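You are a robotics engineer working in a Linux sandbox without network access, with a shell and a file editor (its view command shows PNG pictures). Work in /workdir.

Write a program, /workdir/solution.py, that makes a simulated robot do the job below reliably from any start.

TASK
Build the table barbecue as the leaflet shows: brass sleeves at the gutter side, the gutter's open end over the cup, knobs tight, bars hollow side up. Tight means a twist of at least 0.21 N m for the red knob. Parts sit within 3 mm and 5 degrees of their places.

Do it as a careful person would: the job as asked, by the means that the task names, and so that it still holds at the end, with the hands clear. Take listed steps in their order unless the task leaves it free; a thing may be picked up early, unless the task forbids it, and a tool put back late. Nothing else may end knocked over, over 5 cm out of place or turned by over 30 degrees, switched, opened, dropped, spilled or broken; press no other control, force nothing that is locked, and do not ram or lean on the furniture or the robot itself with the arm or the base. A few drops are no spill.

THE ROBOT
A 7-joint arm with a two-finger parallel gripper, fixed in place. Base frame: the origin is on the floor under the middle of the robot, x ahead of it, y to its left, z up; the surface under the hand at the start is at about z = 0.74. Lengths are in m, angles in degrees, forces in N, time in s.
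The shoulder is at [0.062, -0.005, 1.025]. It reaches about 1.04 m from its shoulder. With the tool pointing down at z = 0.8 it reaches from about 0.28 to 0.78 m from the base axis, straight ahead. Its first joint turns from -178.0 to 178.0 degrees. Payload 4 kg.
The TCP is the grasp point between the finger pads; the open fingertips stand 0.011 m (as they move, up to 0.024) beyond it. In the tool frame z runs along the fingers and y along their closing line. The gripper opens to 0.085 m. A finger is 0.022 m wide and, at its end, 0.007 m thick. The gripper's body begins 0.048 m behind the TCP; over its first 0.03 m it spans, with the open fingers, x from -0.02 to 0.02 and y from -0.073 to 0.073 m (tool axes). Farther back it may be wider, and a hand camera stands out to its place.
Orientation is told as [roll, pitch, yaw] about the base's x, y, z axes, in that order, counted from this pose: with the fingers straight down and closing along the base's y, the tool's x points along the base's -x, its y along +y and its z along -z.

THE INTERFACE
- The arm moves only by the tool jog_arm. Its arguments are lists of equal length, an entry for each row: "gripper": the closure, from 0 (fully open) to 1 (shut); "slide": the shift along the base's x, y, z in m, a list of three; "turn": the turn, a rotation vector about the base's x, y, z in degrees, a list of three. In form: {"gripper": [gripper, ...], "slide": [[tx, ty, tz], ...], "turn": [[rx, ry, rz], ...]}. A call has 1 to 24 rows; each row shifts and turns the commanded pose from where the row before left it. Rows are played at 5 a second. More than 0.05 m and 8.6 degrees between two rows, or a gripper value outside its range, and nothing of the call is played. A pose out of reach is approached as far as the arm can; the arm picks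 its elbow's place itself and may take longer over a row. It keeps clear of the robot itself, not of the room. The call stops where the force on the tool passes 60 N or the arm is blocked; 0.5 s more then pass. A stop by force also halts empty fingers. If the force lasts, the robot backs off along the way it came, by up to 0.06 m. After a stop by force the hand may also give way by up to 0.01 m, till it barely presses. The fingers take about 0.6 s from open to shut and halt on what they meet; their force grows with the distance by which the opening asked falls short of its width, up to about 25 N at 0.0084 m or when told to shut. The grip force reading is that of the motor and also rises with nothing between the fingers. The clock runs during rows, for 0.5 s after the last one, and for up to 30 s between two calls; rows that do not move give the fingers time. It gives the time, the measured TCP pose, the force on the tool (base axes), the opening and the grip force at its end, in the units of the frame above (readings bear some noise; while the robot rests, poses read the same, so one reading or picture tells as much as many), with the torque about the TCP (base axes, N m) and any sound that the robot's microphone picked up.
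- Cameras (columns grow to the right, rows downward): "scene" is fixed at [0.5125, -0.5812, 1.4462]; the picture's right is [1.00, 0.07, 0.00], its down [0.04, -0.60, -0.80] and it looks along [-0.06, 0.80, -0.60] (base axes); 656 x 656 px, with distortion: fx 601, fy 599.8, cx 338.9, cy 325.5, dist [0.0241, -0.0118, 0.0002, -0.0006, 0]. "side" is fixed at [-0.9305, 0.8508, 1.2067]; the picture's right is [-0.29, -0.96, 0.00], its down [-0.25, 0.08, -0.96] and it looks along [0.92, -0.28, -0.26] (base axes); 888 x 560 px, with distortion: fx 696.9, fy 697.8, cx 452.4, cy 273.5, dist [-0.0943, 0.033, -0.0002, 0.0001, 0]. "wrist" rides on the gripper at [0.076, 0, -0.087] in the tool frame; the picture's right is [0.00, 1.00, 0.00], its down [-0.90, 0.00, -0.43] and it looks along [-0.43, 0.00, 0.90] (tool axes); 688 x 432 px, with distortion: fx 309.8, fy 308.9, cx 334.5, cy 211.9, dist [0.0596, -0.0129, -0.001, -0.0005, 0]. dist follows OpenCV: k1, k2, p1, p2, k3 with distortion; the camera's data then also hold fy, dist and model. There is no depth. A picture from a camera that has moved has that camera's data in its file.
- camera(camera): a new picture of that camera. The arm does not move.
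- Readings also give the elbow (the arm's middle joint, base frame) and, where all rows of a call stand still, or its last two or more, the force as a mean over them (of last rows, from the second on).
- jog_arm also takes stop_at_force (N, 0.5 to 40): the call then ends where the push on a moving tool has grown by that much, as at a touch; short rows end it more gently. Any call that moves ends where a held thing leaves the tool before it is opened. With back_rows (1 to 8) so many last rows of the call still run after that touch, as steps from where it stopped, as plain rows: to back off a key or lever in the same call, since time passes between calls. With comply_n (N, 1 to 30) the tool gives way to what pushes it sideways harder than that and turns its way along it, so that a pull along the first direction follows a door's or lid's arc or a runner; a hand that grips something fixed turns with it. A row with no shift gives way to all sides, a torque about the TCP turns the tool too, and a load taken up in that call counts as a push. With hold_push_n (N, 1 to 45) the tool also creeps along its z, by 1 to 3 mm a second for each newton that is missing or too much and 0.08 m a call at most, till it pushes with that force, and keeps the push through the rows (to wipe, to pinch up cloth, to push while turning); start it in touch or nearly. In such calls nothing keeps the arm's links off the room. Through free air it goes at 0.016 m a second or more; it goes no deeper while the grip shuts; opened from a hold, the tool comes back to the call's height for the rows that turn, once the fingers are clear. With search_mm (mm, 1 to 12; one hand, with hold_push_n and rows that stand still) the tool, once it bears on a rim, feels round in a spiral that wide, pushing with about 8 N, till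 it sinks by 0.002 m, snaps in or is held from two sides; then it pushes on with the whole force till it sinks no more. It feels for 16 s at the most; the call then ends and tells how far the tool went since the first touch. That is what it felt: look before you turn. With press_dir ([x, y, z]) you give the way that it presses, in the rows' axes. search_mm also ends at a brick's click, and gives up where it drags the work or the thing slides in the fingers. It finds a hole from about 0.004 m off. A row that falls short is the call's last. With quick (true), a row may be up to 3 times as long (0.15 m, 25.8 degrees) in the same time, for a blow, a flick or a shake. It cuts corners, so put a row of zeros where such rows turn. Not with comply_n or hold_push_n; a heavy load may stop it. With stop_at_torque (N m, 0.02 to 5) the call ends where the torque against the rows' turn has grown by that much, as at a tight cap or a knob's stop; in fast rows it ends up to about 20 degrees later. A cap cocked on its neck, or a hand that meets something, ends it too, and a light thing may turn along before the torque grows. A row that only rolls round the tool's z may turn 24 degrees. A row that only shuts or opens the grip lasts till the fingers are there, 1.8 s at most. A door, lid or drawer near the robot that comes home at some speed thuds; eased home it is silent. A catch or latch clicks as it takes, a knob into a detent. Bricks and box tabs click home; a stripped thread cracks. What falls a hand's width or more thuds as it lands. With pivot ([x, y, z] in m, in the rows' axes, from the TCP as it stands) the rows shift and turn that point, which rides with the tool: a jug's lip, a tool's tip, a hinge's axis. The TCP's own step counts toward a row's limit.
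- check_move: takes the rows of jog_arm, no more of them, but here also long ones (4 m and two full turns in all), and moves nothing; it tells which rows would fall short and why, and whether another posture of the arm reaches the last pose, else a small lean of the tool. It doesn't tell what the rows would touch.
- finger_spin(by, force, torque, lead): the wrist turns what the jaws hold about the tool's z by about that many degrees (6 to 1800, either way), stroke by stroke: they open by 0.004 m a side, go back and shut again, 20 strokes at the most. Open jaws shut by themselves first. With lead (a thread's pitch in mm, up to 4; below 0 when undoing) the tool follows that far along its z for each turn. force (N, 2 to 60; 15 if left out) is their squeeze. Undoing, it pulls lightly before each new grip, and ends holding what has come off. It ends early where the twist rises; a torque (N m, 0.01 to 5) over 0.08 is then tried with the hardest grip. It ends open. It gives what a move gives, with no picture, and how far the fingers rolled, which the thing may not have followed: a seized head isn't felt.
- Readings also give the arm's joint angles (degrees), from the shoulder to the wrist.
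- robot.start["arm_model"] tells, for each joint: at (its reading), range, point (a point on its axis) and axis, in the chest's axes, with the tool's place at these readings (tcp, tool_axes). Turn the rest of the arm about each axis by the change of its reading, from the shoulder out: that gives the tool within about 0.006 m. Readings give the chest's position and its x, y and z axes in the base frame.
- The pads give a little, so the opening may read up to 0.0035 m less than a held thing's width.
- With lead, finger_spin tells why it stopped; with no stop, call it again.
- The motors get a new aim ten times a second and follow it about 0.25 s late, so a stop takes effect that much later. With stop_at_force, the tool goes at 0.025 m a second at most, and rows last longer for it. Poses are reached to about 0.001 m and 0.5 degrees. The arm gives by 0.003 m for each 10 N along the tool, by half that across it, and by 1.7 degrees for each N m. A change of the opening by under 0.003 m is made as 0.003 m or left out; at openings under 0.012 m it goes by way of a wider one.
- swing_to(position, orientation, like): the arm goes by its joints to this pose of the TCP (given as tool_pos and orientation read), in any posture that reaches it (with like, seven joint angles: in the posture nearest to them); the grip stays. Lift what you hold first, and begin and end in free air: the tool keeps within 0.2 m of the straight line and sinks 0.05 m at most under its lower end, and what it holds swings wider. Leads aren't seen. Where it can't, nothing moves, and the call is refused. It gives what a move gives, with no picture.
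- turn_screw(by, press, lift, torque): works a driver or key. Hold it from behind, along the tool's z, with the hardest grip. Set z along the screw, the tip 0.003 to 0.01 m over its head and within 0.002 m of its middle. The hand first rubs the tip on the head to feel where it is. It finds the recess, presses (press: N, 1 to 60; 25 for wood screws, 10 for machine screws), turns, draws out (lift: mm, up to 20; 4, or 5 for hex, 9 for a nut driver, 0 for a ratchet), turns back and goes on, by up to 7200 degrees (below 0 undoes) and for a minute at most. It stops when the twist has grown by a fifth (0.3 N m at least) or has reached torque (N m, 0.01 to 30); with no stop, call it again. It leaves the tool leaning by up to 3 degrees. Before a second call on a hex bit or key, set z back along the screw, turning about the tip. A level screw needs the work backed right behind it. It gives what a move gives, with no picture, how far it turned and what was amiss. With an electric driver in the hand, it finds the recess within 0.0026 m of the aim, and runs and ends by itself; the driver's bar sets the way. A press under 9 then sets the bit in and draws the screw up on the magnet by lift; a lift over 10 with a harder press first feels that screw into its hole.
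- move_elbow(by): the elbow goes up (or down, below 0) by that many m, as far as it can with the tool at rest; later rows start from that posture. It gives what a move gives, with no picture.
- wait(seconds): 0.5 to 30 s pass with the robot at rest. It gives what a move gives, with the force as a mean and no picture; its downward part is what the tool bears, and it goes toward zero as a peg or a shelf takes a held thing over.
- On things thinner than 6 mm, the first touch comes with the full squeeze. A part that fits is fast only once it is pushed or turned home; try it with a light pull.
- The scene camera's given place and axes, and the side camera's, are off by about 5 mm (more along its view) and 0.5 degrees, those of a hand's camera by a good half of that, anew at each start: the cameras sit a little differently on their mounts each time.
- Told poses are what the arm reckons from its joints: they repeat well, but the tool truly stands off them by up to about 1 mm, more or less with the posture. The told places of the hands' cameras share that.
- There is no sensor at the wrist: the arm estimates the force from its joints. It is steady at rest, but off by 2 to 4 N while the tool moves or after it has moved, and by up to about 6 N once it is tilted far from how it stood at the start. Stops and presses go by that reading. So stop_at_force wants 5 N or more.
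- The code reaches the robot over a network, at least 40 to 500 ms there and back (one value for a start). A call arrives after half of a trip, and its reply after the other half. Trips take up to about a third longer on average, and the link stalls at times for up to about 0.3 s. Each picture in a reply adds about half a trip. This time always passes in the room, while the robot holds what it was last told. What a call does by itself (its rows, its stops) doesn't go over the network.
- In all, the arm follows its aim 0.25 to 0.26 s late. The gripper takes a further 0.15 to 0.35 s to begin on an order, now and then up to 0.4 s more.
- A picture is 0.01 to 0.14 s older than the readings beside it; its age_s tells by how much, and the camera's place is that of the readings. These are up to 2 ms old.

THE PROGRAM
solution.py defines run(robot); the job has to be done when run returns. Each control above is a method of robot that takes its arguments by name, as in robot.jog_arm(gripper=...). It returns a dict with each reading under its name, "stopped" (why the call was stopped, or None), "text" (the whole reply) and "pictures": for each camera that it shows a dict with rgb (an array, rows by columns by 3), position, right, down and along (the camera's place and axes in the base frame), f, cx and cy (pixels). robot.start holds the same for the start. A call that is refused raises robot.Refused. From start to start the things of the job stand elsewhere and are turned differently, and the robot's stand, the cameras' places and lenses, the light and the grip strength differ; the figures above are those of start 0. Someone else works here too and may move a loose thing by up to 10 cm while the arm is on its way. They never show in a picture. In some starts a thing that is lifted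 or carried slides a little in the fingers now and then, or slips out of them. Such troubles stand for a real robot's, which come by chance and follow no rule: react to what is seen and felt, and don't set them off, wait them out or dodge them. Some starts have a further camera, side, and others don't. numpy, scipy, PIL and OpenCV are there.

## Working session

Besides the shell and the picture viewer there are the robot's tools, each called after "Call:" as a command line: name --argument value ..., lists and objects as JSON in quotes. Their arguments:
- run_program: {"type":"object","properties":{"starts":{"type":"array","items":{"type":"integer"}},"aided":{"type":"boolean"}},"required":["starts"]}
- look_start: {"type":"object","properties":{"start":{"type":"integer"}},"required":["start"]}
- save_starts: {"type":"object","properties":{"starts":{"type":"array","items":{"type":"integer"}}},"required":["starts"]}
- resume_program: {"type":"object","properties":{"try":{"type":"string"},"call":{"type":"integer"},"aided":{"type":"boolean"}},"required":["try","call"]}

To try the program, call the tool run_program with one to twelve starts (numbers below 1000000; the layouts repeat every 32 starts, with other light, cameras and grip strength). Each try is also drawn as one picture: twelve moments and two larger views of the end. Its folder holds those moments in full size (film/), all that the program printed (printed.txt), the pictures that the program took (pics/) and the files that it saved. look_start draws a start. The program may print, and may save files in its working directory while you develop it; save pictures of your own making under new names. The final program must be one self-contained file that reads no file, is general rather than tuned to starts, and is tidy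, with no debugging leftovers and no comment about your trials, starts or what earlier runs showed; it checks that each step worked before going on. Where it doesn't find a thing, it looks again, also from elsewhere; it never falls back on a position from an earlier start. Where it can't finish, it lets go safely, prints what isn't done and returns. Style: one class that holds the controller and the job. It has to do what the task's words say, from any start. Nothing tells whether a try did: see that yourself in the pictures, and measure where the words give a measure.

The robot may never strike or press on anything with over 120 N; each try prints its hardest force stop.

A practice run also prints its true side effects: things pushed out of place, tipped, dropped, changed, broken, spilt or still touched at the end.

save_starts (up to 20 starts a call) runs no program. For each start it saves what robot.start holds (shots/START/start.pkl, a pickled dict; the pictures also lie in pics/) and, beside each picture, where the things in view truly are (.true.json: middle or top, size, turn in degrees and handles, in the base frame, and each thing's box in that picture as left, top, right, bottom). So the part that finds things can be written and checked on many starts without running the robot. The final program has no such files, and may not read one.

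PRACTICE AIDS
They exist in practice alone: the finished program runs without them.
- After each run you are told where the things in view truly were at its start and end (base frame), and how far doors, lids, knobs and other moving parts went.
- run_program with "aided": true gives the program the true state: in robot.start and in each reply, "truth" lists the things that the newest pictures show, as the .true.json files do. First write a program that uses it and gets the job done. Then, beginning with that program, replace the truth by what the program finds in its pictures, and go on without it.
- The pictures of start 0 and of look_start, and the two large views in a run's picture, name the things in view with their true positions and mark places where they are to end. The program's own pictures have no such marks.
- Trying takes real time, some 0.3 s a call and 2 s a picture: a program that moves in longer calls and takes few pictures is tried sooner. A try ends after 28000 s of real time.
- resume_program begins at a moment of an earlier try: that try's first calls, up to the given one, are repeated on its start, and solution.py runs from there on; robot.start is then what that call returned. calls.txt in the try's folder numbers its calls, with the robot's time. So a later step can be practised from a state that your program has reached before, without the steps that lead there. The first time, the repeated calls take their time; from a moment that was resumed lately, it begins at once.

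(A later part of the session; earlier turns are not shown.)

```bash
cd /workdir && cat src/20_camera.py src/30_find.py
```

```text
    # ------------------------------------------------------------------ pictures

    def view_of(self, picture, width=None):
        """Prepares a picture for measuring; width is the grip's opening, given for the wrist camera."""
        u, _, vt = np.linalg.svd(np.array([picture[k] for k in ('right', 'down', 'along')], float).T)
        rgb = np.asarray(picture['rgb'], np.float32)
        smooth = cv2.GaussianBlur(rgb, (0, 0), 0.7)
        told = self.pose(picture['position'], turn=u @ vt)
        return Obj(rgb=smooth, told=told, width=width, shift=np.eye(4),
                   tool=None if width is None else told @ np.linalg.inv(self.mount),
                   focal=np.array([picture['f'], picture.get('fy', picture['f'])]),
                   centre=np.array([picture['cx'], picture['cy']]),
                   dist=np.array(picture.get('dist', np.zeros(5)), float),
                   dx=cv2.Sobel(smooth, -1, 1, 0, ksize=1, scale=0.5),
                   dy=cv2.Sobel(smooth, -1, 0, 1, ksize=1, scale=0.5))

    def eye(self, view):
        """The camera's pose, with the measured error of its mount."""
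        return view.told @ (view.shift if view.tool is None else self.mount_error)

    def project(self, view, points):
        """Pixels of points of the base frame; those behind or far beside the camera get -1000."""
        eye = self.eye(view)
        q = (points - eye[:3, 3]) @ eye[:3, :3]
        depth = np.maximum(q[..., 2], 1e-4)
        x, y = q[..., 0] / depth, q[..., 1] / depth
        k1, k2, p1, p2, k3 = view.dist
        r = x * x + y * y
        s = 1 + r * (k1 + r * (k2 + r * k3))
        uv = np.stack([x * s + 2 * p1 * x * y + p2 * (r + 2 * x * x),
                       y * s + p1 * (r + 2 * y * y) + 2 * p2 * x * y], -1) * view.focal + view.centre
        uv[r > 2.0] = -1000
        return uv

    @staticmethod
    def sample(image, uv, how=cv2.INTER_LINEAR):
        """Values of an image at pixels given as rows x columns x 2."""
        return cv2.remap(image, uv.astype(np.float32), None, how, borderMode=cv2.BORDER_CONSTANT)

    @staticmethod
    def in_frame(view, uv, margin=4):
        h, w = view.rgb.shape[:2]
        return (uv[..., 0] > margin) & (uv[..., 0] < w - 1 - margin) & (uv[..., 1] > margin) & (uv[..., 1] < h - 1 - margin)

    def covered(self, view, points, things):
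        """True for the points that the hand or one of the things hides in a view."""
        eye = self.eye(view)[:3, 3]
        bodies = [(self.shapes[thing.kind], thing.pose) for thing in things]
        bodies = [(shape.hull, shape.solids, T) for shape, T in bodies]
        if view.tool is not None:
            hand = self.hand_shape(view.width)
            bodies.append((hand.hull, hand.cover, view.tool))
        out = np.zeros(len(points), bool)
        for hull, solids, T in bodies:
            back = np.linalg.inv(T)
            local, source = self.apply(back, points), self.apply(back, eye)
            maybe = self.hidden(hull, local, source) & ~out
            if maybe.any():
                out[maybe] = self.hidden(solids, local[maybe], source)
        return out

    def visible_edges(self, view, shape, T, others=()):
        """The edge samples of a shape at pose T that a view shows, with their pixels and normals."""
        eye = self.eye(view)[:3, 3]
        local, tangents, lines = self.contour(shape, self.apply(np.linalg.inv(T), eye))
        points = self.apply(T, local)
        uv = self.project(view, points)
        keep = self.in_frame(view, uv)
        keep[keep] = ~self.covered(view, points[keep], others)
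        along = self.project(view, points + MM * tangents @ T[:3, :3].T) - uv
        size = np.linalg.norm(along, axis=1)
        keep &= size > 0.3 * MM * view.focal[0] / np.linalg.norm(points - eye, axis=1)
        along = along[keep] / size[keep, None]
        return Obj(view=view, local=local[keep], tangents=tangents[keep], lines=lines[keep], uv=uv[keep],
                   normal=np.c_[-along[:, 1], along[:, 0]])

    def match_edges(self, edges, reach):
        """Looks across each expected edge for the picture's edge: its offset (px) and its weight."""
        view, normal = edges.view, edges.normal
        if not len(normal):
            edges.offset = edges.weight = np.zeros(0)
            return edges
        steps = np.arange(-reach - 0.5, reach + 0.51, 0.5)
        uv = edges.uv[:, None] + normal[:, None] * steps[:, None]
        dx, dy = (self.sample(g, uv, cv2.INTER_CUBIC) for g in (view.dx, view.dy))
        nx, ny = normal[:, 0, None, None], normal[:, 1, None, None]
        across = np.linalg.norm(dx * nx + dy * ny, axis=2)
        along = np.linalg.norm(dy * nx - dx * ny, axis=2)
        contrast = across / (self.sample(view.rgb, uv).mean(2) + 40)
        mid = np.s_[:, 1:-1]
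        peak = (across[mid] >= across[:, :-2]) & (across[mid] > across[:, 2:]) & (across[mid] > 1.6 * along[mid])
        weight = peak * np.clip((contrast[mid] - 0.02) / 0.06, 0, 1)
        best = (weight * contrast[mid] ** 0.5 * np.exp(-(steps[1:-1] / reach) ** 2)).argmax(1)
        rows = np.arange(len(best))
        a, b, c = (across[rows, best + k] for k in range(3))
        edges.offset = steps[best + 1] + 0.25 * np.clip((c - a) / np.maximum(2 * b - a - c, 1e-6), -1, 1)
        edges.weight = weight[rows, best]
        return edges

    def edge_slopes(self, edges, points):
        """How many pixels across its edge a sample moves for each metre along the base axes."""
        eye = self.eye(edges.view)
        q = (points - eye[:3, 3]) @ eye[:3, :3]
        n = edges.normal * edges.view.focal / q[:, 2:]
        return np.c_[n, -(n * q[:, :2]).sum(1) / q[:, 2]] @ eye[:3, :3].T

    def nudge(self, twist):
        return self.pose(twist[:3], turn=Rot.from_rotvec(twist[3:]).as_matrix())

    def fit(self, shape, T, views, free, others=(), reaches=(5, 3, 2, 1.5), mount=False):
        """Moves a shape onto the edges in the views.

        free gives how far it may shift (m) and turn (rad) along its own axes. With mount, the error
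        of the wrist camera's mount is fitted too. Returns the pose and the share of edges found.
        """
        spread = np.r_[np.maximum(free, 1e-7), np.array(MOUNT_SPREAD) if mount else np.full(6, 1e-7)]
        moved = np.zeros(12)
        for reach in reaches:
            found = [self.match_edges(self.visible_edges(v, shape, T, others), reach) for v in views]
            for scale in (0.6, 0.4, 0.3):
                H, g = np.diag(spread ** -2.0), -moved / spread ** 2
                for e in found:
                    points, eye = self.apply(T, e.local), self.eye(e.view)
                    miss = e.offset + ((e.uv - self.project(e.view, points)) * e.normal).sum(1)
                    slope = self.edge_slopes(e, points)
                    J = np.c_[slope @ T[:3, :3], np.cross(points - T[:3, 3], slope) @ T[:3, :3],
                              -slope @ eye[:3, :3], -np.cross(points - eye[:3, 3], slope) @ eye[:3, :3]]
                    w = e.weight / (1 + (miss / (scale * reach)) ** 2) ** 2
                    H += J.T @ (J * w[:, None])
                    g += J.T @ (w * miss)
                step = np.linalg.solve(H, g)
                moved += step
                T = T @ self.nudge(step[:6])
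                if mount:
                    self.mount_error = self.mount_error @ self.nudge(step[6:])
        found = [self.match_edges(self.visible_edges(v, shape, T, others), 1.5) for v in views]
        hits = np.concatenate([e.weight * (np.abs(e.offset) < 1.0) for e in found])
        return Obj(pose=T, seen=len(hits), share=hits.mean() if len(hits) else 0.0, hits=hits,
                   local=np.vstack([e.local for e in found]))

    def ends_match(self, kind, T, views, others=()):
        """How well the edges that run across a long part at pose T suit the views; 0 where none shows."""
        shape = self.shapes[kind]
        across = np.abs(shape.tangents[:, 0]) < 0.5
        ends = Obj(solids=shape.solids, rods=[], points=shape.points[across], tangents=shape.tangents[across],
                   lines=shape.lines[across])
        found = [self.match_edges(self.visible_edges(view, ends, T, others), 2) for view in views]
        return sum((e.weight * np.exp(-e.offset ** 2) - 0.3).sum() for e in found)

    def fit_part(self, kind, T, views, free, others=(), reaches=(8, 5, 3, 2, 1.5), slide=0.0):
        """Fits a part. A long one is also tried up to slide (m) along itself; a round one keeps its yaw."""
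        shape = self.shapes[kind]
        if kind == 'knob':
            fit = max((self.fit(shape, T @ self.pose(yaw=yaw * DEG), views, [*free[:5], 0.2], others, reaches)
                       for yaw in (0, 10, 20)), key=lambda fit: fit.share)
            fit.ridge = self.yaw_of(fit.pose)
            fit.pose = fit.pose @ self.pose(yaw=-self.yaw_of(np.linalg.inv(T) @ fit.pose))
            return fit
        if KINDS[kind].round:
            return self.fit(shape, T, views, [*free[:5], 0], others, reaches)
        if slide:
            T = self.fit(shape, T, views, [0, *free[1:]], others, reaches).pose
            shifts = np.arange(-slide, slide + 0.1 * MM, MM)
            scores = [self.ends_match(kind, T @ self.pose([x, 0, 0]), views, others) - 2 * abs(x) / slide for x in shifts]
            T, reaches = T @ self.pose([shifts[np.argmax(scores)], 0, 0]), reaches[-3:]
        return self.fit(shape, T, views, free, others, reaches)

    # ------------------------------------------------------------------ finding

    def tints(self, view):
        """For each pixel, how likely it is to show each of the TINTS."""
        if not hasattr(view, 'tints'):
            logs = np.log(view.rgb + 8)
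            colour = np.dstack([logs[..., :2] - logs[..., 1:], logs[..., 1]])
            a, c = colour[..., 0], colour[..., 1]
            wood = (view.rgb[..., 0] > 100) & (c > 0.28) & (c < 0.65) & (c - a > 0.05) & (c - a < 0.33)
            camera = view.tool is None
            if wood.mean() > 0.1 or (camera not in self.wood and wood.any()):
                self.wood[camera] = np.median(colour[wood], axis=0)
            colour -= self.wood.get(camera, np.float32([0.25, 0.43, 5.0]))
            odds = {name: (1 + ((colour[..., :2] - np.float32(tint)) ** 2).sum(-1) / (6 * size ** 2)) ** -4 / size ** 2
                    for name, (tint, size) in TINTS.items()}
            dark = np.clip((-colour[..., 2] - 0.6) / 0.3, 0, 1) * (colour[..., 1] < 0.03)
            odds['grey'] += dark * (odds['wood'] + odds['clay'])
            odds['wood'] *= 1 - dark
            odds['clay'] *= 1 - dark
            total = sum(odds.values())
            view.tints = {name: value / total for name, value in odds.items()}
        return view.tints

    def clear_pixels(self, view, things):
        """1 for the pixels that show neither the hand nor one of the things."""
        key = [thing.pose.tobytes() for thing in things]
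        if getattr(view, 'clear_of', None) == key:
            return view.clear
        h, w = view.rgb.shape[:2]
        grid = np.stack(np.meshgrid(np.arange(1.5, w, 4), np.arange(1.5, h, 4)), -1)
        lens = np.array([[view.focal[0], 0, view.centre[0]], [0, view.focal[1], view.centre[1]], [0, 0, 1]])
        rays = cv2.undistortPoints(grid.reshape(-1, 1, 2), lens, view.dist)[:, 0]
        clear = ~self.covered(view, self.apply(self.eye(view), 2 * np.c_[rays, np.ones(len(rays))]), things)
        view.clear = cv2.resize(cv2.erode(clear.reshape(grid.shape[:2]).astype(np.float32), np.ones((3, 3))), (w, h))
        view.clear_of = key
        return view.clear

    def tint_map(self, tint, levels, views, ground, things=()):
        """How much the columns over points of the table show a tint; steep views count most."""
        total, weights = np.zeros(ground.shape[:2], np.float32), np.zeros(ground.shape[:2], np.float32)
        for view in views:
            both = np.dstack([self.tints(view)[tint], self.clear_pixels(view, things)])
            low, high = (self.sample(both, self.project(view, ground + z * MM * UP)) for z in levels)
            rays = self.eye(view)[:3, 3] - ground
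            weight = (np.minimum(low, high)[..., 1] > 0.99) * (rays[..., 2] ** 2 / (rays ** 2).sum(-1)) ** 3
            total += weight * np.minimum(low, high)[..., 0]
            weights += weight
        return total / np.maximum(weights, 1e-4)

    def ground(self, frame, xs, ys, margin=0.0):
        """A grid over the table: its coordinates in a level frame, and its points."""
        X, Y = np.meshgrid(*[np.arange(low - margin, high + margin, CELL) for low, high in (xs, ys)])
        return X, Y, self.apply(frame, np.dstack([X, Y, np.zeros_like(X)]))

    @staticmethod
    def stencil(kind, yaw):
        """A filter that gives 1 for a kind's footprint with bare table around it."""
        length, width = KINDS[kind].size
        n = math.ceil((math.hypot(length, width) / 2 + 16) * MM / CELL)
        X, Y = np.meshgrid(*[np.arange(-n, n + 1) * CELL / MM] * 2)
        x, y = np.abs(X * math.cos(yaw) + Y * math.sin(yaw)), np.abs(Y * math.cos(yaw) - X * math.sin(yaw))
        out = np.hypot(x, y) - width / 2 if length == width else np.maximum(x - length / 2, y - width / 2)
        stress = 1 + 2 * (x > length / 2 - 10)
        inside, band = np.clip(0.5 - out / 2, 0, 1) * stress, np.clip(4 - np.abs(out - 6), 0, 1) * stress
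        return (inside / inside.sum() - band / band.sum()).astype(np.float32)

    def candidates(self, kind, views, frame, xs, ys, count, things=()):
        """The poses within xs and ys (m, in a level frame) where the colours suit a kind of part best."""
        X, Y, ground = self.ground(frame, xs, ys, KINDS[kind].size[0] * MM / 2 + 0.02)
        tint = self.tint_map(KINDS[kind].tint, KINDS[kind].levels, views, ground, things)
        if self.table is not None:
            tint *= self.on_table(ground)
        best, turn = np.full(X.shape, -1.0), np.zeros(X.shape)
        for yaw in [0.0] if KINDS[kind].round else np.arange(0, 180, 2.5) * DEG:
            score = cv2.filter2D(tint, -1, self.stencil(kind, yaw))
            turn[score > best] = yaw
            best = np.maximum(best, score)
        best[(X < xs[0]) | (X > xs[1]) | (Y < ys[0]) | (Y > ys[1])] = -1
        found = []
        while len(found) < count and best.max() > 0.12:
            at = np.unravel_index(best.argmax(), best.shape)
            found.append(Obj(pose=frame @ self.pose([X[at], Y[at], 0], turn[at]), score=best[at]))
            dx, dy, c, s = X - X[at], Y - Y[at], math.cos(turn[at]), math.sin(turn[at])
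            length, width = np.array(KINDS[kind].size) * MM
            best[(np.abs(dx * c + dy * s) < 0.7 * length) & (np.abs(dy * c - dx * s) < 0.7 * width)] = -1
        return found

    def on_table(self, points, margin=0.0):
        local = self.apply(np.linalg.inv(self.base.pose), points)[..., :2]
        return ((local > self.table[0] + margin) & (local < self.table[1] - margin)).all(-1)

    def measure_table(self, views):
        """The table's bounds in the base's frame."""
        X, Y, ground = self.ground(self.base.pose, (-0.9, 0.9), (-0.5, 0.4))
        wood = self.tint_map('wood', (0, 0), views, ground) > 0.6
        xs, ys = X[0, wood.sum(0) > 30], Y[wood.sum(1) > 60, 0]
        self.table = np.array([[xs.min(), ys.min()], [xs.max(), ys.max()]])

    def find_leaflet(self, scene, views):
        """The leaflet behind the base, by its outline."""
        shape, free = self.shapes['leaflet'], [0.05, 0.05, 0, 0.01, 0, 0.15]
        starts = [self.base.pose @ self.pose([x, y, 0], yaw * DEG)
                  for x in np.arange(-0.12, 0.13, 0.04) for y in (0.12, 0.155, 0.19) for yaw in (-6, 6)]
        rough = max((self.fit(shape, T, [scene], free, reaches=(16, 10, 6, 4)) for T in starts), key=lambda f: f.share)
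        best = max((self.fit(shape, rough.pose @ self.pose([0, y, 0]), views, free, [self.base], (12, 8, 4, 2))
                    for y in (-0.015, 0, 0.015)), key=lambda f: f.share)
        self.log('leaflet', rough.share, self.show(rough.pose), best.share, best.seen, self.show(best.pose))  # dev
        self.leaflet = Obj(kind='leaflet', pose=best.pose)

    def fit_lying(self, kind, T, views, others, slack=0.005, reaches=(5, 3, 2, 1.5), slide=0.0):
        """Fits a part that rests on something level."""
        return self.fit_part(kind, T, views, [slack, slack, 0, 0, 0, 6 * slack], others, reaches, slide)

    def gutter_way(self, T, views, others):
        """The gutter's pose, turned end for end if its open end shows on the other side."""
        ways = [self.fit_lying('gutter', T @ self.pose(yaw=yaw), views, others, 0.002, (3, 2, 1.5)).pose for yaw in (0, math.pi)]
        self.log('   gutter way', [round(self.ends_match('gutter', way, views, others), 1) for way in ways])  # dev
        return max(ways, key=lambda way: self.ends_match('gutter', way, views, others))

    def steepest(self, views, T, count):
        """The views that look most steeply at a place and have it in the clear."""
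        def rank(view):
            ray = self.eye(view)[:3, 3] - T[:3, 3]
            shown = self.in_frame(view, self.project(view, T[:3, 3][None]), 15)[0]
            return 2 * (shown and not self.covered(view, T[:3, 3][None], [self.leaflet])[0]) + ray[2] / np.linalg.norm(ray)
        return sorted(views, key=rank)[-count:]

    def missing(self, kind):
        return KINDS[kind].count - sum(part.kind == kind for part in self.parts)

    def find_parts(self, views, xs, ys):
        """Looks within xs and ys (base's frame) for the parts that the list lacks, the long ones first."""
        for small in (False, True):
            found = []
            for kind in list(KINDS)[1:]:
                if KINDS[kind].round == small and self.missing(kind) > 0:
                    for guess in self.candidates(kind, views, self.base.pose, xs, ys, self.missing(kind) + 5, self.things()):
                        fit = self.fit_lying(kind, guess.pose, self.steepest(views, guess.pose, 3), self.things())
                        self.log('   ', kind, guess.score, fit.share, fit.seen, self.show(fit.pose))  # dev
                        if fit.share > (0.45 if small else 0.33) and fit.seen > 40 and (small or guess.score > 0.3):
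                            found.append((fit.share + guess.score, kind, fit.pose))
            for _, kind, T in sorted(found, key=lambda entry: -entry[0]):
                if self.missing(kind) > 0 and not any(self.overlap(kind, T, part) for part in self.parts):
                    T = self.gutter_way(T, views, self.things()) if kind == 'gutter' else T
                    self.parts.append(Obj(kind=kind, pose=T, place=None))

    def overlap(self, kind, T, thing):
        """Whether a part at pose T would stand inside a thing."""
        inner, outer = self.shapes[kind], self.shapes[thing.kind]
        spine = np.linspace([inner.low[0], 0, inner.high[2]], [inner.high[0], 0, inner.high[2]], 40) * (0.9, 0, 0.5)
        spine = self.apply(np.linalg.inv(thing.pose) @ T, spine)
        return ((spine > outer.low) & (spine < outer.high)).all(1).mean() > 0.15

    def things(self, but=None):
        return [self.base, self.leaflet] + [part for part in self.parts if part is not but]
```

```bash
cd /workdir && cat src/40_arm.py src/50_survey.py src/60_plan.py
```

```text
    # ------------------------------------------------------------------ arm

    def hand_pose(self, position, yaw, lean=(0, 0, 0)):
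        """The tool pose with the fingers down, turned by yaw and then leant by a rotation vector."""
        turn = Rot.from_rotvec(lean) * Rot.from_euler('z', yaw)
        return self.pose(position, turn=turn.as_matrix() @ FINGERS_DOWN)

    def yaw_and_lean(self, T):
        axis = np.cross(-UP, T[:3, 2])
        size = np.linalg.norm(axis)
        lean = axis * math.atan2(size, -T[2, 2]) / max(size, 1e-9)
        return self.yaw_of(Rot.from_rotvec(-lean).as_matrix() @ T[:3, :3] @ FINGERS_DOWN), lean

    def bearing(self, position):
        return math.atan2(position[1] - self.shoulder[1], position[0] - self.shoulder[0])

    def wrist_turn(self, T):
        """About the last joint's angle (rad) at a tool pose; 0 has the camera away from the robot."""
        return wrap(self.yaw_and_lean(T)[0] - self.bearing(T[:3, 3]) + math.pi)

    def stretch(self, T):
        """The distance from the shoulder to the wrist at a tool pose."""
        return np.linalg.norm(T[:3, 3] - HAND_LENGTH * T[:3, 2] - self.shoulder)

    def reachable(self, T):
        return STRETCH[0] < self.stretch(T) < STRETCH[1] and abs(self.wrist_turn(T)) < WRIST_TURN

    def note(self, reply):
        """Keeps a reply's readings; where the arm stopped or fell short, it is aimed where it is."""
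        self.state = reply
        turn = Rot.from_euler('xyz', reply['orientation'], degrees=True).as_matrix() @ FINGERS_DOWN
        self.tool = self.pose(reply['tool_pos'] + self.bias, turn=turn)
        self.width = reply['gripper_width']
        if reply['stopped'] or self.aim is None or not self.near(self.tool, self.aim, 12 * MM, 4):
            self.aim = self.tool.copy()
        return reply

    def near(self, A, B, distance, degrees):
        return np.linalg.norm(A[:3, 3] - B[:3, 3]) < distance and self.angle_between(A, B) < degrees

    def within_reach(self, T):
        """A tool pose, moved level towards or away from the shoulder as far as it takes to reach it."""
        wrist = T[:3, 3] - HAND_LENGTH * T[:3, 2] - self.shoulder
        out = math.hypot(wrist[0], wrist[1])
        allowed = math.sqrt(max(np.clip(np.linalg.norm(wrist), *STRETCH) ** 2 - wrist[2] ** 2, 0))
        return self.shifted(T, (allowed / out - 1) * wrist * (1, 1, 0))

    def path(self, start, goal, pace):
        """Poses from start to goal, pace (m) apart at most, round the shoulder and clear of the wrist's stop."""
        (yaw0, lean0), (yaw1, lean1) = self.yaw_and_lean(start), self.yaw_and_lean(goal)
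        lean0, lean1 = Rot.from_euler('z', -yaw0).apply(lean0), Rot.from_euler('z', -yaw1).apply(lean1)
        p0, p1 = start[:3, 3], goal[:3, 3]
        sweep = wrap(self.bearing(p1) - self.bearing(p0))
        wrist = self.wrist_turn(start)
        if abs(wrist) > 2.4:
            joint = self.state['joint angles'][6] * DEG
            wrist = joint + wrap(wrist - joint) if self.angle_between(start, self.tool) < 10 else wrist
        turn = self.wrist_turn(goal) - wrist + sweep
        if self.angle_between(start, goal) < 12 and abs(sweep) < 0.2:
            turn = wrap(yaw1 - yaw0)
        r0, r1 = (np.linalg.norm((p - self.shoulder)[:2]) for p in (p0, p1))
        length = math.hypot(np.linalg.norm(p1 - p0), 0.3 * sweep * max(r0, r1) * (abs(sweep) > 0.5))
        n = max(1, math.ceil(length / pace - 1e-6), math.ceil((abs(turn) + np.linalg.norm(lean1 - lean0)) / (8 * DEG)))
        poses = []
        for t in np.arange(1, n + 1) / n:
            p = p0 + t * (p1 - p0)
            if abs(sweep) > 0.5:
                a, r = self.bearing(p0) + t * sweep, r0 + t * (r1 - r0)
                p[:2] = self.shoulder[:2] + r * np.array([math.cos(a), math.sin(a)])
            yaw = yaw0 + t * turn
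            poses.append(self.hand_pose(p, yaw, Rot.from_euler('z', yaw).apply(lean0 + t * (lean1 - lean0))))
        return poses

    def room(self, T):
        """The clearance of the hand, and of what it holds, at a tool pose."""
        things = self.things(but=self.held and self.held.part)
        least = self.clearance(self.hand_shape(self.width), T, things)
        if self.held:
            least = min(least, self.clearance(self.shapes[self.held.part.kind], T @ self.held.grip, things))
        return least

    def travel(self, goal):
        """Goes to a pose: up as far as it takes, low over all that stands in the way, and straight down."""
        pace = 0.03 if self.held else 0.04
        if not self.near(self.tool, self.aim, 2 * MM, 1):
            self.aim = self.tool.copy()
        way = [self.aim] + self.path(self.aim, goal, 0.6 * pace)
        rises = []
        for T in way:
            rise = 0.0
            while rise < 0.2 and self.room(self.within_reach(self.shifted(T, rise * UP))) < 0.016:
                rise += 0.008
            rises.append(T[2, 3] + rise)
        steps = np.arange(len(way))
        heights = [np.max(rises - 0.012 * np.maximum(np.abs(steps - k) - 2, 0)) for k in steps]
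        heights = np.maximum([T[2, 3] for T in way], np.minimum(heights, max(rises)))
        way = [self.within_reach(self.shifted(T, (z - T[2, 3]) * UP)) for T, z in zip(way, heights)]
        return self.move(way[0], way[0], *way[1:], way[-1], goal, pace=pace)

    def play(self, poses, **options):
        """Sends poses as rows; returns why the arm stopped, or None."""
        for k in range(0, len(poses), 24):
            chain = [self.aim] + poses[k:k + 24]
            steps = list(zip(chain, chain[1:]))
            self.aim = chain[-1]
            self.note(self.robot.jog_arm(
                gripper=[self.closure] * len(steps),
                slide=[(b[:3, 3] - a[:3, 3]).tolist() for a, b in steps],
                turn=[Rot.from_matrix(b[:3, :3] @ a[:3, :3].T).as_rotvec(degrees=True).tolist() for a, b in steps],
                **options))
            if self.trace: self.log('      jog', len(steps), ((self.tool - chain[-1])[:3, 3] / MM).round(1), 'moved', ((chain[-1] - chain[0])[:3, 3] / MM).round(1), '%.2f' % self.angle_between(self.tool, chain[-1]), self.state['stopped'])  # dev
            if self.state['stopped'] or self.aim is not chain[-1]:
                return self.state['stopped'] or 'fell short'
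        return None

    def move(self, *goals, pace=0.04, **options):
        poses = []
        for goal in goals:
            poses += self.path(poses[-1] if poses else self.aim, goal, pace)
        return self.play(poses, **options)

    @staticmethod
    def shifted(T, shift):
        T = T.copy()
        T[:3, 3] += shift
        return T

    def set_opening(self, width):
        self.closure = float(np.clip(1 - width / FULL_OPENING, 0, 1))
        self.play([self.aim])

    def settle(self, goal, tolerance=0.3 * MM, offset=(0, 0, 0)):
        """Brings the measured pose onto a goal nearby, aiming at first by an offset beside it."""
        self.move(self.shifted(goal, offset), pace=0.01)
        for _ in range(3):
            if self.near(self.tool, goal, tolerance, 0.2):
                break
            error = Rot.from_matrix(goal[:3, :3] @ self.tool[:3, :3].T).as_rotvec()
            turn = Rot.from_rotvec(0.7 * error).as_matrix() @ self.aim[:3, :3]
            self.play([self.pose(self.aim[:3, 3] + 0.7 * (goal - self.tool)[:3, 3], turn=turn)])

    def look(self, camera='wrist'):
        picture = self.robot.camera(camera=camera)['pictures'][camera]
        if camera != 'wrist':
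            return self.view_of(picture)
        self.match_readings(picture['position'])
        return self.view_of(picture, self.width)

    def match_readings(self, camera):
        """Splits the way from the tool's reading to the camera's told place into the mount and a fixed bias."""
        self.sightings.append(np.c_[self.tool[:3, :3], np.eye(3), np.array(camera) - self.state['tool_pos']])
        rows = np.vstack(self.sightings + [0.3 * np.eye(3, 7, 3)])
        self.mount[:3, 3], self.bias = np.linalg.lstsq(rows[:, :6], rows[:, 6], rcond=None)[0].reshape(2, 3)
        self.tool[:3, 3] = self.state['tool_pos'] + self.bias

    def viewpoint(self, target, height, turn=0.0):
        """A tool pose, height (m) over the table, that has a point in the clear middle of the wrist picture."""
        bearing, out = self.bearing(target), np.linalg.norm((target - self.shoulder)[:2])
        away = np.array([math.cos(bearing), math.sin(bearing), 0])
        lean = np.clip((out - 0.38) / 0.3, 0, 1.3) * 25 * DEG * (1 if abs(turn) < 1 else 0.4)
        T = self.hand_pose([0, 0, TABLE + height], bearing - math.pi + turn, lean * np.cross(away, UP))
        eye = T @ self.mount
        ray = eye[:3, :3] @ [0, -0.12, 1]
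        seen = eye[:3, 3] + ray * (target[2] - eye[2, 3]) / ray[2]
        return self.within_reach(self.shifted(T, (target - seen) * (1, 1, 0)))

    def look_at(self, target, height, turn=0.0):
        goal = self.viewpoint(np.asarray(target), height, turn)
        self.travel(goal) if self.leaflet else self.move(goal)
        return self.look()

    # ------------------------------------------------------------------ survey

    def guess_base(self, views, xs, ys):
        """The best fit of the base within xs and ys (m, robot's frame), or None."""
        fits = [self.fit(self.shapes['base'], guess.pose @ self.pose(yaw=flip), views,
                         [0.02, 0.02, 0.003, 0.004, 0.004, 0.05], reaches=(10, 7, 5, 4, 3, 2))
                for guess in self.candidates('base', views, self.pose(TABLE * UP), xs, ys, 3) for flip in (0, math.pi)]
        best = max(fits, key=lambda fit: fit.share * min(fit.seen, 400), default=None)
        self.log('guess', [round(f.share, 2) for f in fits])  # dev
        return self.pose([*best.pose[:2, 3], TABLE], self.yaw_of(best.pose)) if best and best.share > 0.26 else None

    def measure_base(self, rough):
        """Looks at the base from five sides, which also tells how the wrist camera sits. True if it was there."""
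        turns = [130, 60, 0, -60, -130][::1 if self.wrist_turn(self.aim) > 0 else -1]
        views = [self.look_at(rough[:3, 3] + 0.03 * UP, 0.2, turn * DEG) for turn in turns]
        x, y = rough[:2, 3]
        guesses = self.candidates('base', views, self.pose(TABLE * UP), (x - 0.12, x + 0.12), (y - 0.12, y + 0.12), 1)
        results = []
        for T in [guess.pose @ self.pose(yaw=flip) for guess in guesses for flip in (0, math.pi)]:
            self.mount_error = np.eye(4)
            fit = self.fit(self.shapes['base'], T, views, [0.01, 0.01, 0, 0, 0, 0.03],
                           reaches=(10, 8, 6, 5, 4, 3, 2, 2, 1.5), mount=True)
            front = fit.hits[fit.local[:, 1] < -0.1]
            results.append((front.mean(), fit, self.mount_error))
            self.log('base', fit.share, front.mean(), self.show(fit.pose, np.eye(4)), self.show(self.mount_error, np.eye(4)))  # dev
        _, fit, self.mount_error = max(results, key=lambda result: result[0], default=(0, None, np.eye(4)))
        if fit is None or fit.share < 0.5:
            self.mount_error = np.eye(4)
            return None
        self.base = Obj(kind='base', pose=self.pose([*fit.pose[:2, 3], TABLE], self.yaw_of(fit.pose)))
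        return views

    def find_base(self):
        """Finds the base, by the scene camera or else by a sweep of the wrist camera. Returns the views of it."""
        area = (-0.2, 1.0), (-0.9, 0.9)
        rough = self.guess_base([self.view_of(self.robot.start['pictures']['scene'])], *area)
        views = rough is not None and self.measure_base(rough)
        if not views:
            sweep = [self.look_at([*(self.shoulder[:2] + 0.55 * np.array([math.cos(a), math.sin(a)])), TABLE], 0.3)
                     for a in np.arange(-60, 91, 30) * DEG]
            rough = self.guess_base(sweep, *area)
            views = rough is not None and self.measure_base(rough)
        return views

    def table_views(self, turn=0.0):
        """Wrist pictures that cover the table."""
        spots = [(-0.46, -0.08), (-0.28, -0.15), (0, -0.22), (0.28, -0.15), (0.47, -0.08), (0.32, 0.08)]
        spots = self.apply(self.base.pose, np.c_[spots, np.zeros(len(spots))])
        if np.linalg.norm(spots[0] - self.aim[:3, 3]) > np.linalg.norm(spots[-1] - self.aim[:3, 3]):
            spots = spots[::-1]
        return [self.look_at(spot, 0.26, turn) for spot in spots]

    def survey(self):
        """Finds the base, the leaflet, the table and the parts. False without the base."""
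        self.set_opening(FULL_OPENING)
        views = self.find_base()
        if not views:
            return False
        views += self.table_views()
        self.measure_table(views)
        self.find_leaflet(self.look('scene'), views)
        self.find_parts(views, *self.table.T)
        for part in self.parts:  # dev
            self.log(part.kind, self.show(part.pose))  # dev
        return True

    def rescan(self, views, bounds):
        """Forgets the loose parts within bounds (base's frame) and finds them anew. True if none is missing."""
        back = np.linalg.inv(self.base.pose)
        self.parts = [part for part in self.parts if part.place or not (
            (self.apply(back, part.pose[:3, 3])[:2] > bounds[0]) & (self.apply(back, part.pose[:3, 3])[:2] < bounds[1])).all()]
        self.find_parts(views, *(bounds + [[-0.01], [0.01]]).T)
        self.log('rescan', {kind: self.missing(kind) for kind in list(KINDS)[1:] if self.missing(kind)})  # dev
        return not any(self.missing(kind) for kind in list(KINDS)[1:])

    def look_again(self, near=None):
        """Brings the list of parts up to date: first around a point, then, while one is missing, all over the table."""
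        self.closure = 0.0
        if near is not None:
            middle = self.apply(np.linalg.inv(self.base.pose), near)[:2]
            spot = np.array([*near[:2], TABLE])
            views = [self.look_at(spot, 0.22, turn * DEG) for turn in (0, 50)]
            if self.rescan(views, np.clip([middle - 0.13, middle + 0.13], *self.table)):
                return
        views = []
        for turn in (0, -70):
            views += self.table_views(turn * DEG)
            if self.rescan(views, self.table):
                return

    # ------------------------------------------------------------------ planning

    @staticmethod
    def grip_width(kind):
        return KINDS[kind].size[1] * MM

    def grip_pose(self, kind, pitch, cant=0.0):
        """The tool in a part's frame: the camera towards +x, the fingers pitched that way and canted about x."""
        width = self.grip_width(kind)
        height = max(KINDS[kind].tips * MM, (width / 2 + 0.0115) * abs(math.sin(cant)) + 1.5 * MM) + 0.011 * math.sin(pitch)
        tips = self.pose([(self.shapes[kind].high[2] - height) / 2 * math.tan(pitch), 0, height],
                         turn=Rot.from_euler('x', cant).as_matrix())
        return tips @ self.hand_pose([0, 0, 0], math.pi, (0, -pitch, 0)) @ self.pose([0, 0, -self.tip_length(width)])

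    def turnings(self, kind, T):
        """The poses at which a part looks as it does at T."""
        yaws = np.arange(0, 360, 15) if KINDS[kind].round else (0,) if kind == 'gutter' else (0, 180)
        return [T @ self.pose(yaw=yaw * DEG) for yaw in yaws]

    def strain(self, T, rise):
        """How awkward a tool pose, and the one that lies rise (m) over it, are for the arm; inf out of reach."""
        stretches = [self.stretch(T), self.stretch(self.shifted(T, rise * UP))]
        turn = abs(self.wrist_turn(T))
        if min(stretches) < STRETCH[0] or max(stretches) > STRETCH[1] or turn > WRIST_TURN:
            return math.inf
        inward = -T[:2, 2] @ (T[:2, 3] - self.shoulder[:2]) / np.linalg.norm(T[:2, 3] - self.shoulder[:2])
        if inward > 0.12 + max(0, 0.55 - max(stretches)) * 2.5:
            return math.inf
        return (max(0, max(stretches) - 0.69) / 0.03 + max(0, 0.32 - min(stretches)) / 0.06
                + 0.2 * (turn / WRIST_TURN) ** 2 + max(0, turn - 120 * DEG))

    def crowding(self, hand, T, things):
        """A cost for how near the hand at T comes to things; inf where it touches one, or the table."""
        if self.clearance(hand, T, []) < MM or self.clearance(hand, T, [self.leaflet], table=False) < 0.015:
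            return math.inf
        room = self.clearance(hand, T, things, table=False)
        return max(0, 1 - room / 0.008) ** 2 if room > 0 else math.inf

    def best_hold(self, kind, poses, grip, rise, things, spare):
        """Of poses of a part, the one that the hand can best hold with a grip: (cost, pose)."""
        hand = self.hand_shape(self.grip_width(kind) + spare)
        best = (math.inf, None)
        for cost, T in sorted(((self.strain(T @ grip, rise), T) for T in poses), key=lambda entry: entry[0]):
            if cost >= best[0]:
                break
            best = min(best, (cost + self.crowding(hand, T @ grip, things), T), key=lambda entry: entry[0])
        return best

    def stroke(self, foot, grip, things):
        """The best clockwise stroke of the hand about an upright knob: its cost, first yaw and length (rad)."""
        hand, step = self.hand_shape(self.grip_width('knob') + 0.012), 10 * DEG
        yaws = self.bearing(foot) + np.arange(13, -14, -1) * step
        tools = [self.pose(foot, yaw) @ grip for yaw in yaws]
        free = [self.strain(T, 0.015) < 1.0 and self.crowding(hand, T, things) < math.inf for T in tools]
        options = [((18 - n) / 9 + abs(k + n / 2 - 13) / 50, yaws[k], n * step)
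                   for n in range(5, 19) for k in range(len(yaws) - n) if all(free[k:k + n + 1])]
        return min(options, default=(math.inf, 0.0, 0.0))

    def place_pose(self, kind, place):
        """A place of the leaflet, in the base's frame."""
        turn = Rot.from_euler('yz', [-BAR_SLOPE, math.pi / 2]) if kind == 'bar' else Rot.identity()
        return self.pose(np.array(place) * MM, turn=turn.as_matrix())

    def rolled(self, kind, T, roll):
        """A pose, tipped about its front lower edge by roll (rad) so that its top comes towards the gutter's side."""
        turn = Rot.from_rotvec(roll * self.base.pose[:3, 0]).as_matrix() @ T[:3, :3]
        return self.pose(T[:3, 3] + self.grip_width(kind) / 2 * math.sin(roll) * UP, turn=turn)

    def best_release(self, step, grip, things):
        """The best pose in which to bring a part to a step's place with a grip: (cost, pose, roll)."""
        place = self.base.pose @ step.local
        if step.kind == 'knob' and step.listed:
            cost, yaw, _ = self.stroke(place[:3, 3] + THREAD_LENGTH * UP, grip, things)
            return cost, self.pose(place[:3, 3], yaw), 0.0
        best = (math.inf, None, 0.0)
        for roll in np.arange(MOST_ROLL.get(step.kind, 0) * step.listed + 1) * DEG:
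            if roll / (3 * DEG) < best[0]:
                poses = [self.rolled(step.kind, T, roll) for T in self.turnings(step.kind, place)]
                cost, goal = self.best_hold(step.kind, poses, grip, step.entry + 0.008, things, 0.006)
                best = min(best, (cost + roll / (3 * DEG), goal, roll), key=lambda entry: entry[0])
        return best

    def plan(self, part, step):
        """The best way to take a part and to bring it to a step's place with one grip, or None.

        Only a part that is merely put down elsewhere may be gripped at a cant.
        """
        kind, things = part.kind, self.things(but=part)
        cants = (0,) if step.listed or KINDS[kind].round else (0, 8, -8, 15, -15, 22, -22, 28, -28)
        grips = [(abs(pitch - KINDS[kind].pitch) / 40 + abs(cant) / 8, pitch, cant, way)
                 for pitch in range(0, 46, 5) for cant in cants for way in ((0, 180) if kind == 'gutter' else (0,))]
        best = Obj(cost=math.inf)
        for cost, pitch, cant, way in sorted(grips):
            grip = self.pose(yaw=way * DEG) @ self.grip_pose(kind, pitch * DEG, cant * DEG)
            taking, source = self.best_hold(kind, self.turnings(kind, part.pose), grip, 0.03, things, 0.008)
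            if cost + taking < best.cost:
                placing, goal, roll = self.best_release(step, grip, things)
                if cost + taking + placing < best.cost:
                    best = Obj(cost=cost + taking + placing, part=part, step=step, grip=grip, cant=cant, roll=roll,
                               pitch=pitch,  # dev
                               way_round=np.linalg.inv(part.pose) @ source, goal=np.linalg.inv(self.base.pose) @ goal)
        return best if best.cost < math.inf else None

    def free_spots(self, part):
        """Steps that would put a part on a free piece of the table within easy reach, the nearest first."""
        kind, things = part.kind, self.things(but=part)
        spots = [self.pose([x, y, 0], yaw * DEG) for x in np.arange(-0.5, 0.51, 0.025) for y in np.arange(-0.3, 0.11, 0.025)
                 for yaw in ((0,) if KINDS[kind].round else range(0, 360 if kind == 'gutter' else 180, 30))]

        def effort(local):
            at = (self.base.pose @ local)[:3, 3]
            return 3 * abs(np.linalg.norm((at - self.shoulder)[:2]) - 0.52) + np.linalg.norm(at - part.pose[:3, 3])

        for local in sorted(spots, key=effort):
            T = self.base.pose @ local
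            if (self.on_table(self.apply(T, self.shapes[kind].skin), 0.025).all()
                    and self.clearance(self.shapes[kind], T, things, table=False) > 0.019):
                yield Obj(kind=kind, local=local, entry=0.002, listed=False)

    def plan_halfway(self, part, step):
        """A plan that puts a part down where it can be gripped better for a step, or None."""
        for _, spot in zip(range(30), self.free_spots(part)):
            plan = self.plan(part, spot)
            if plan:
                lying, part.pose = part.pose, self.base.pose @ spot.local
                onward = self.plan(part, step)
                part.pose = lying
                if onward:
                    return plan
        return None
```

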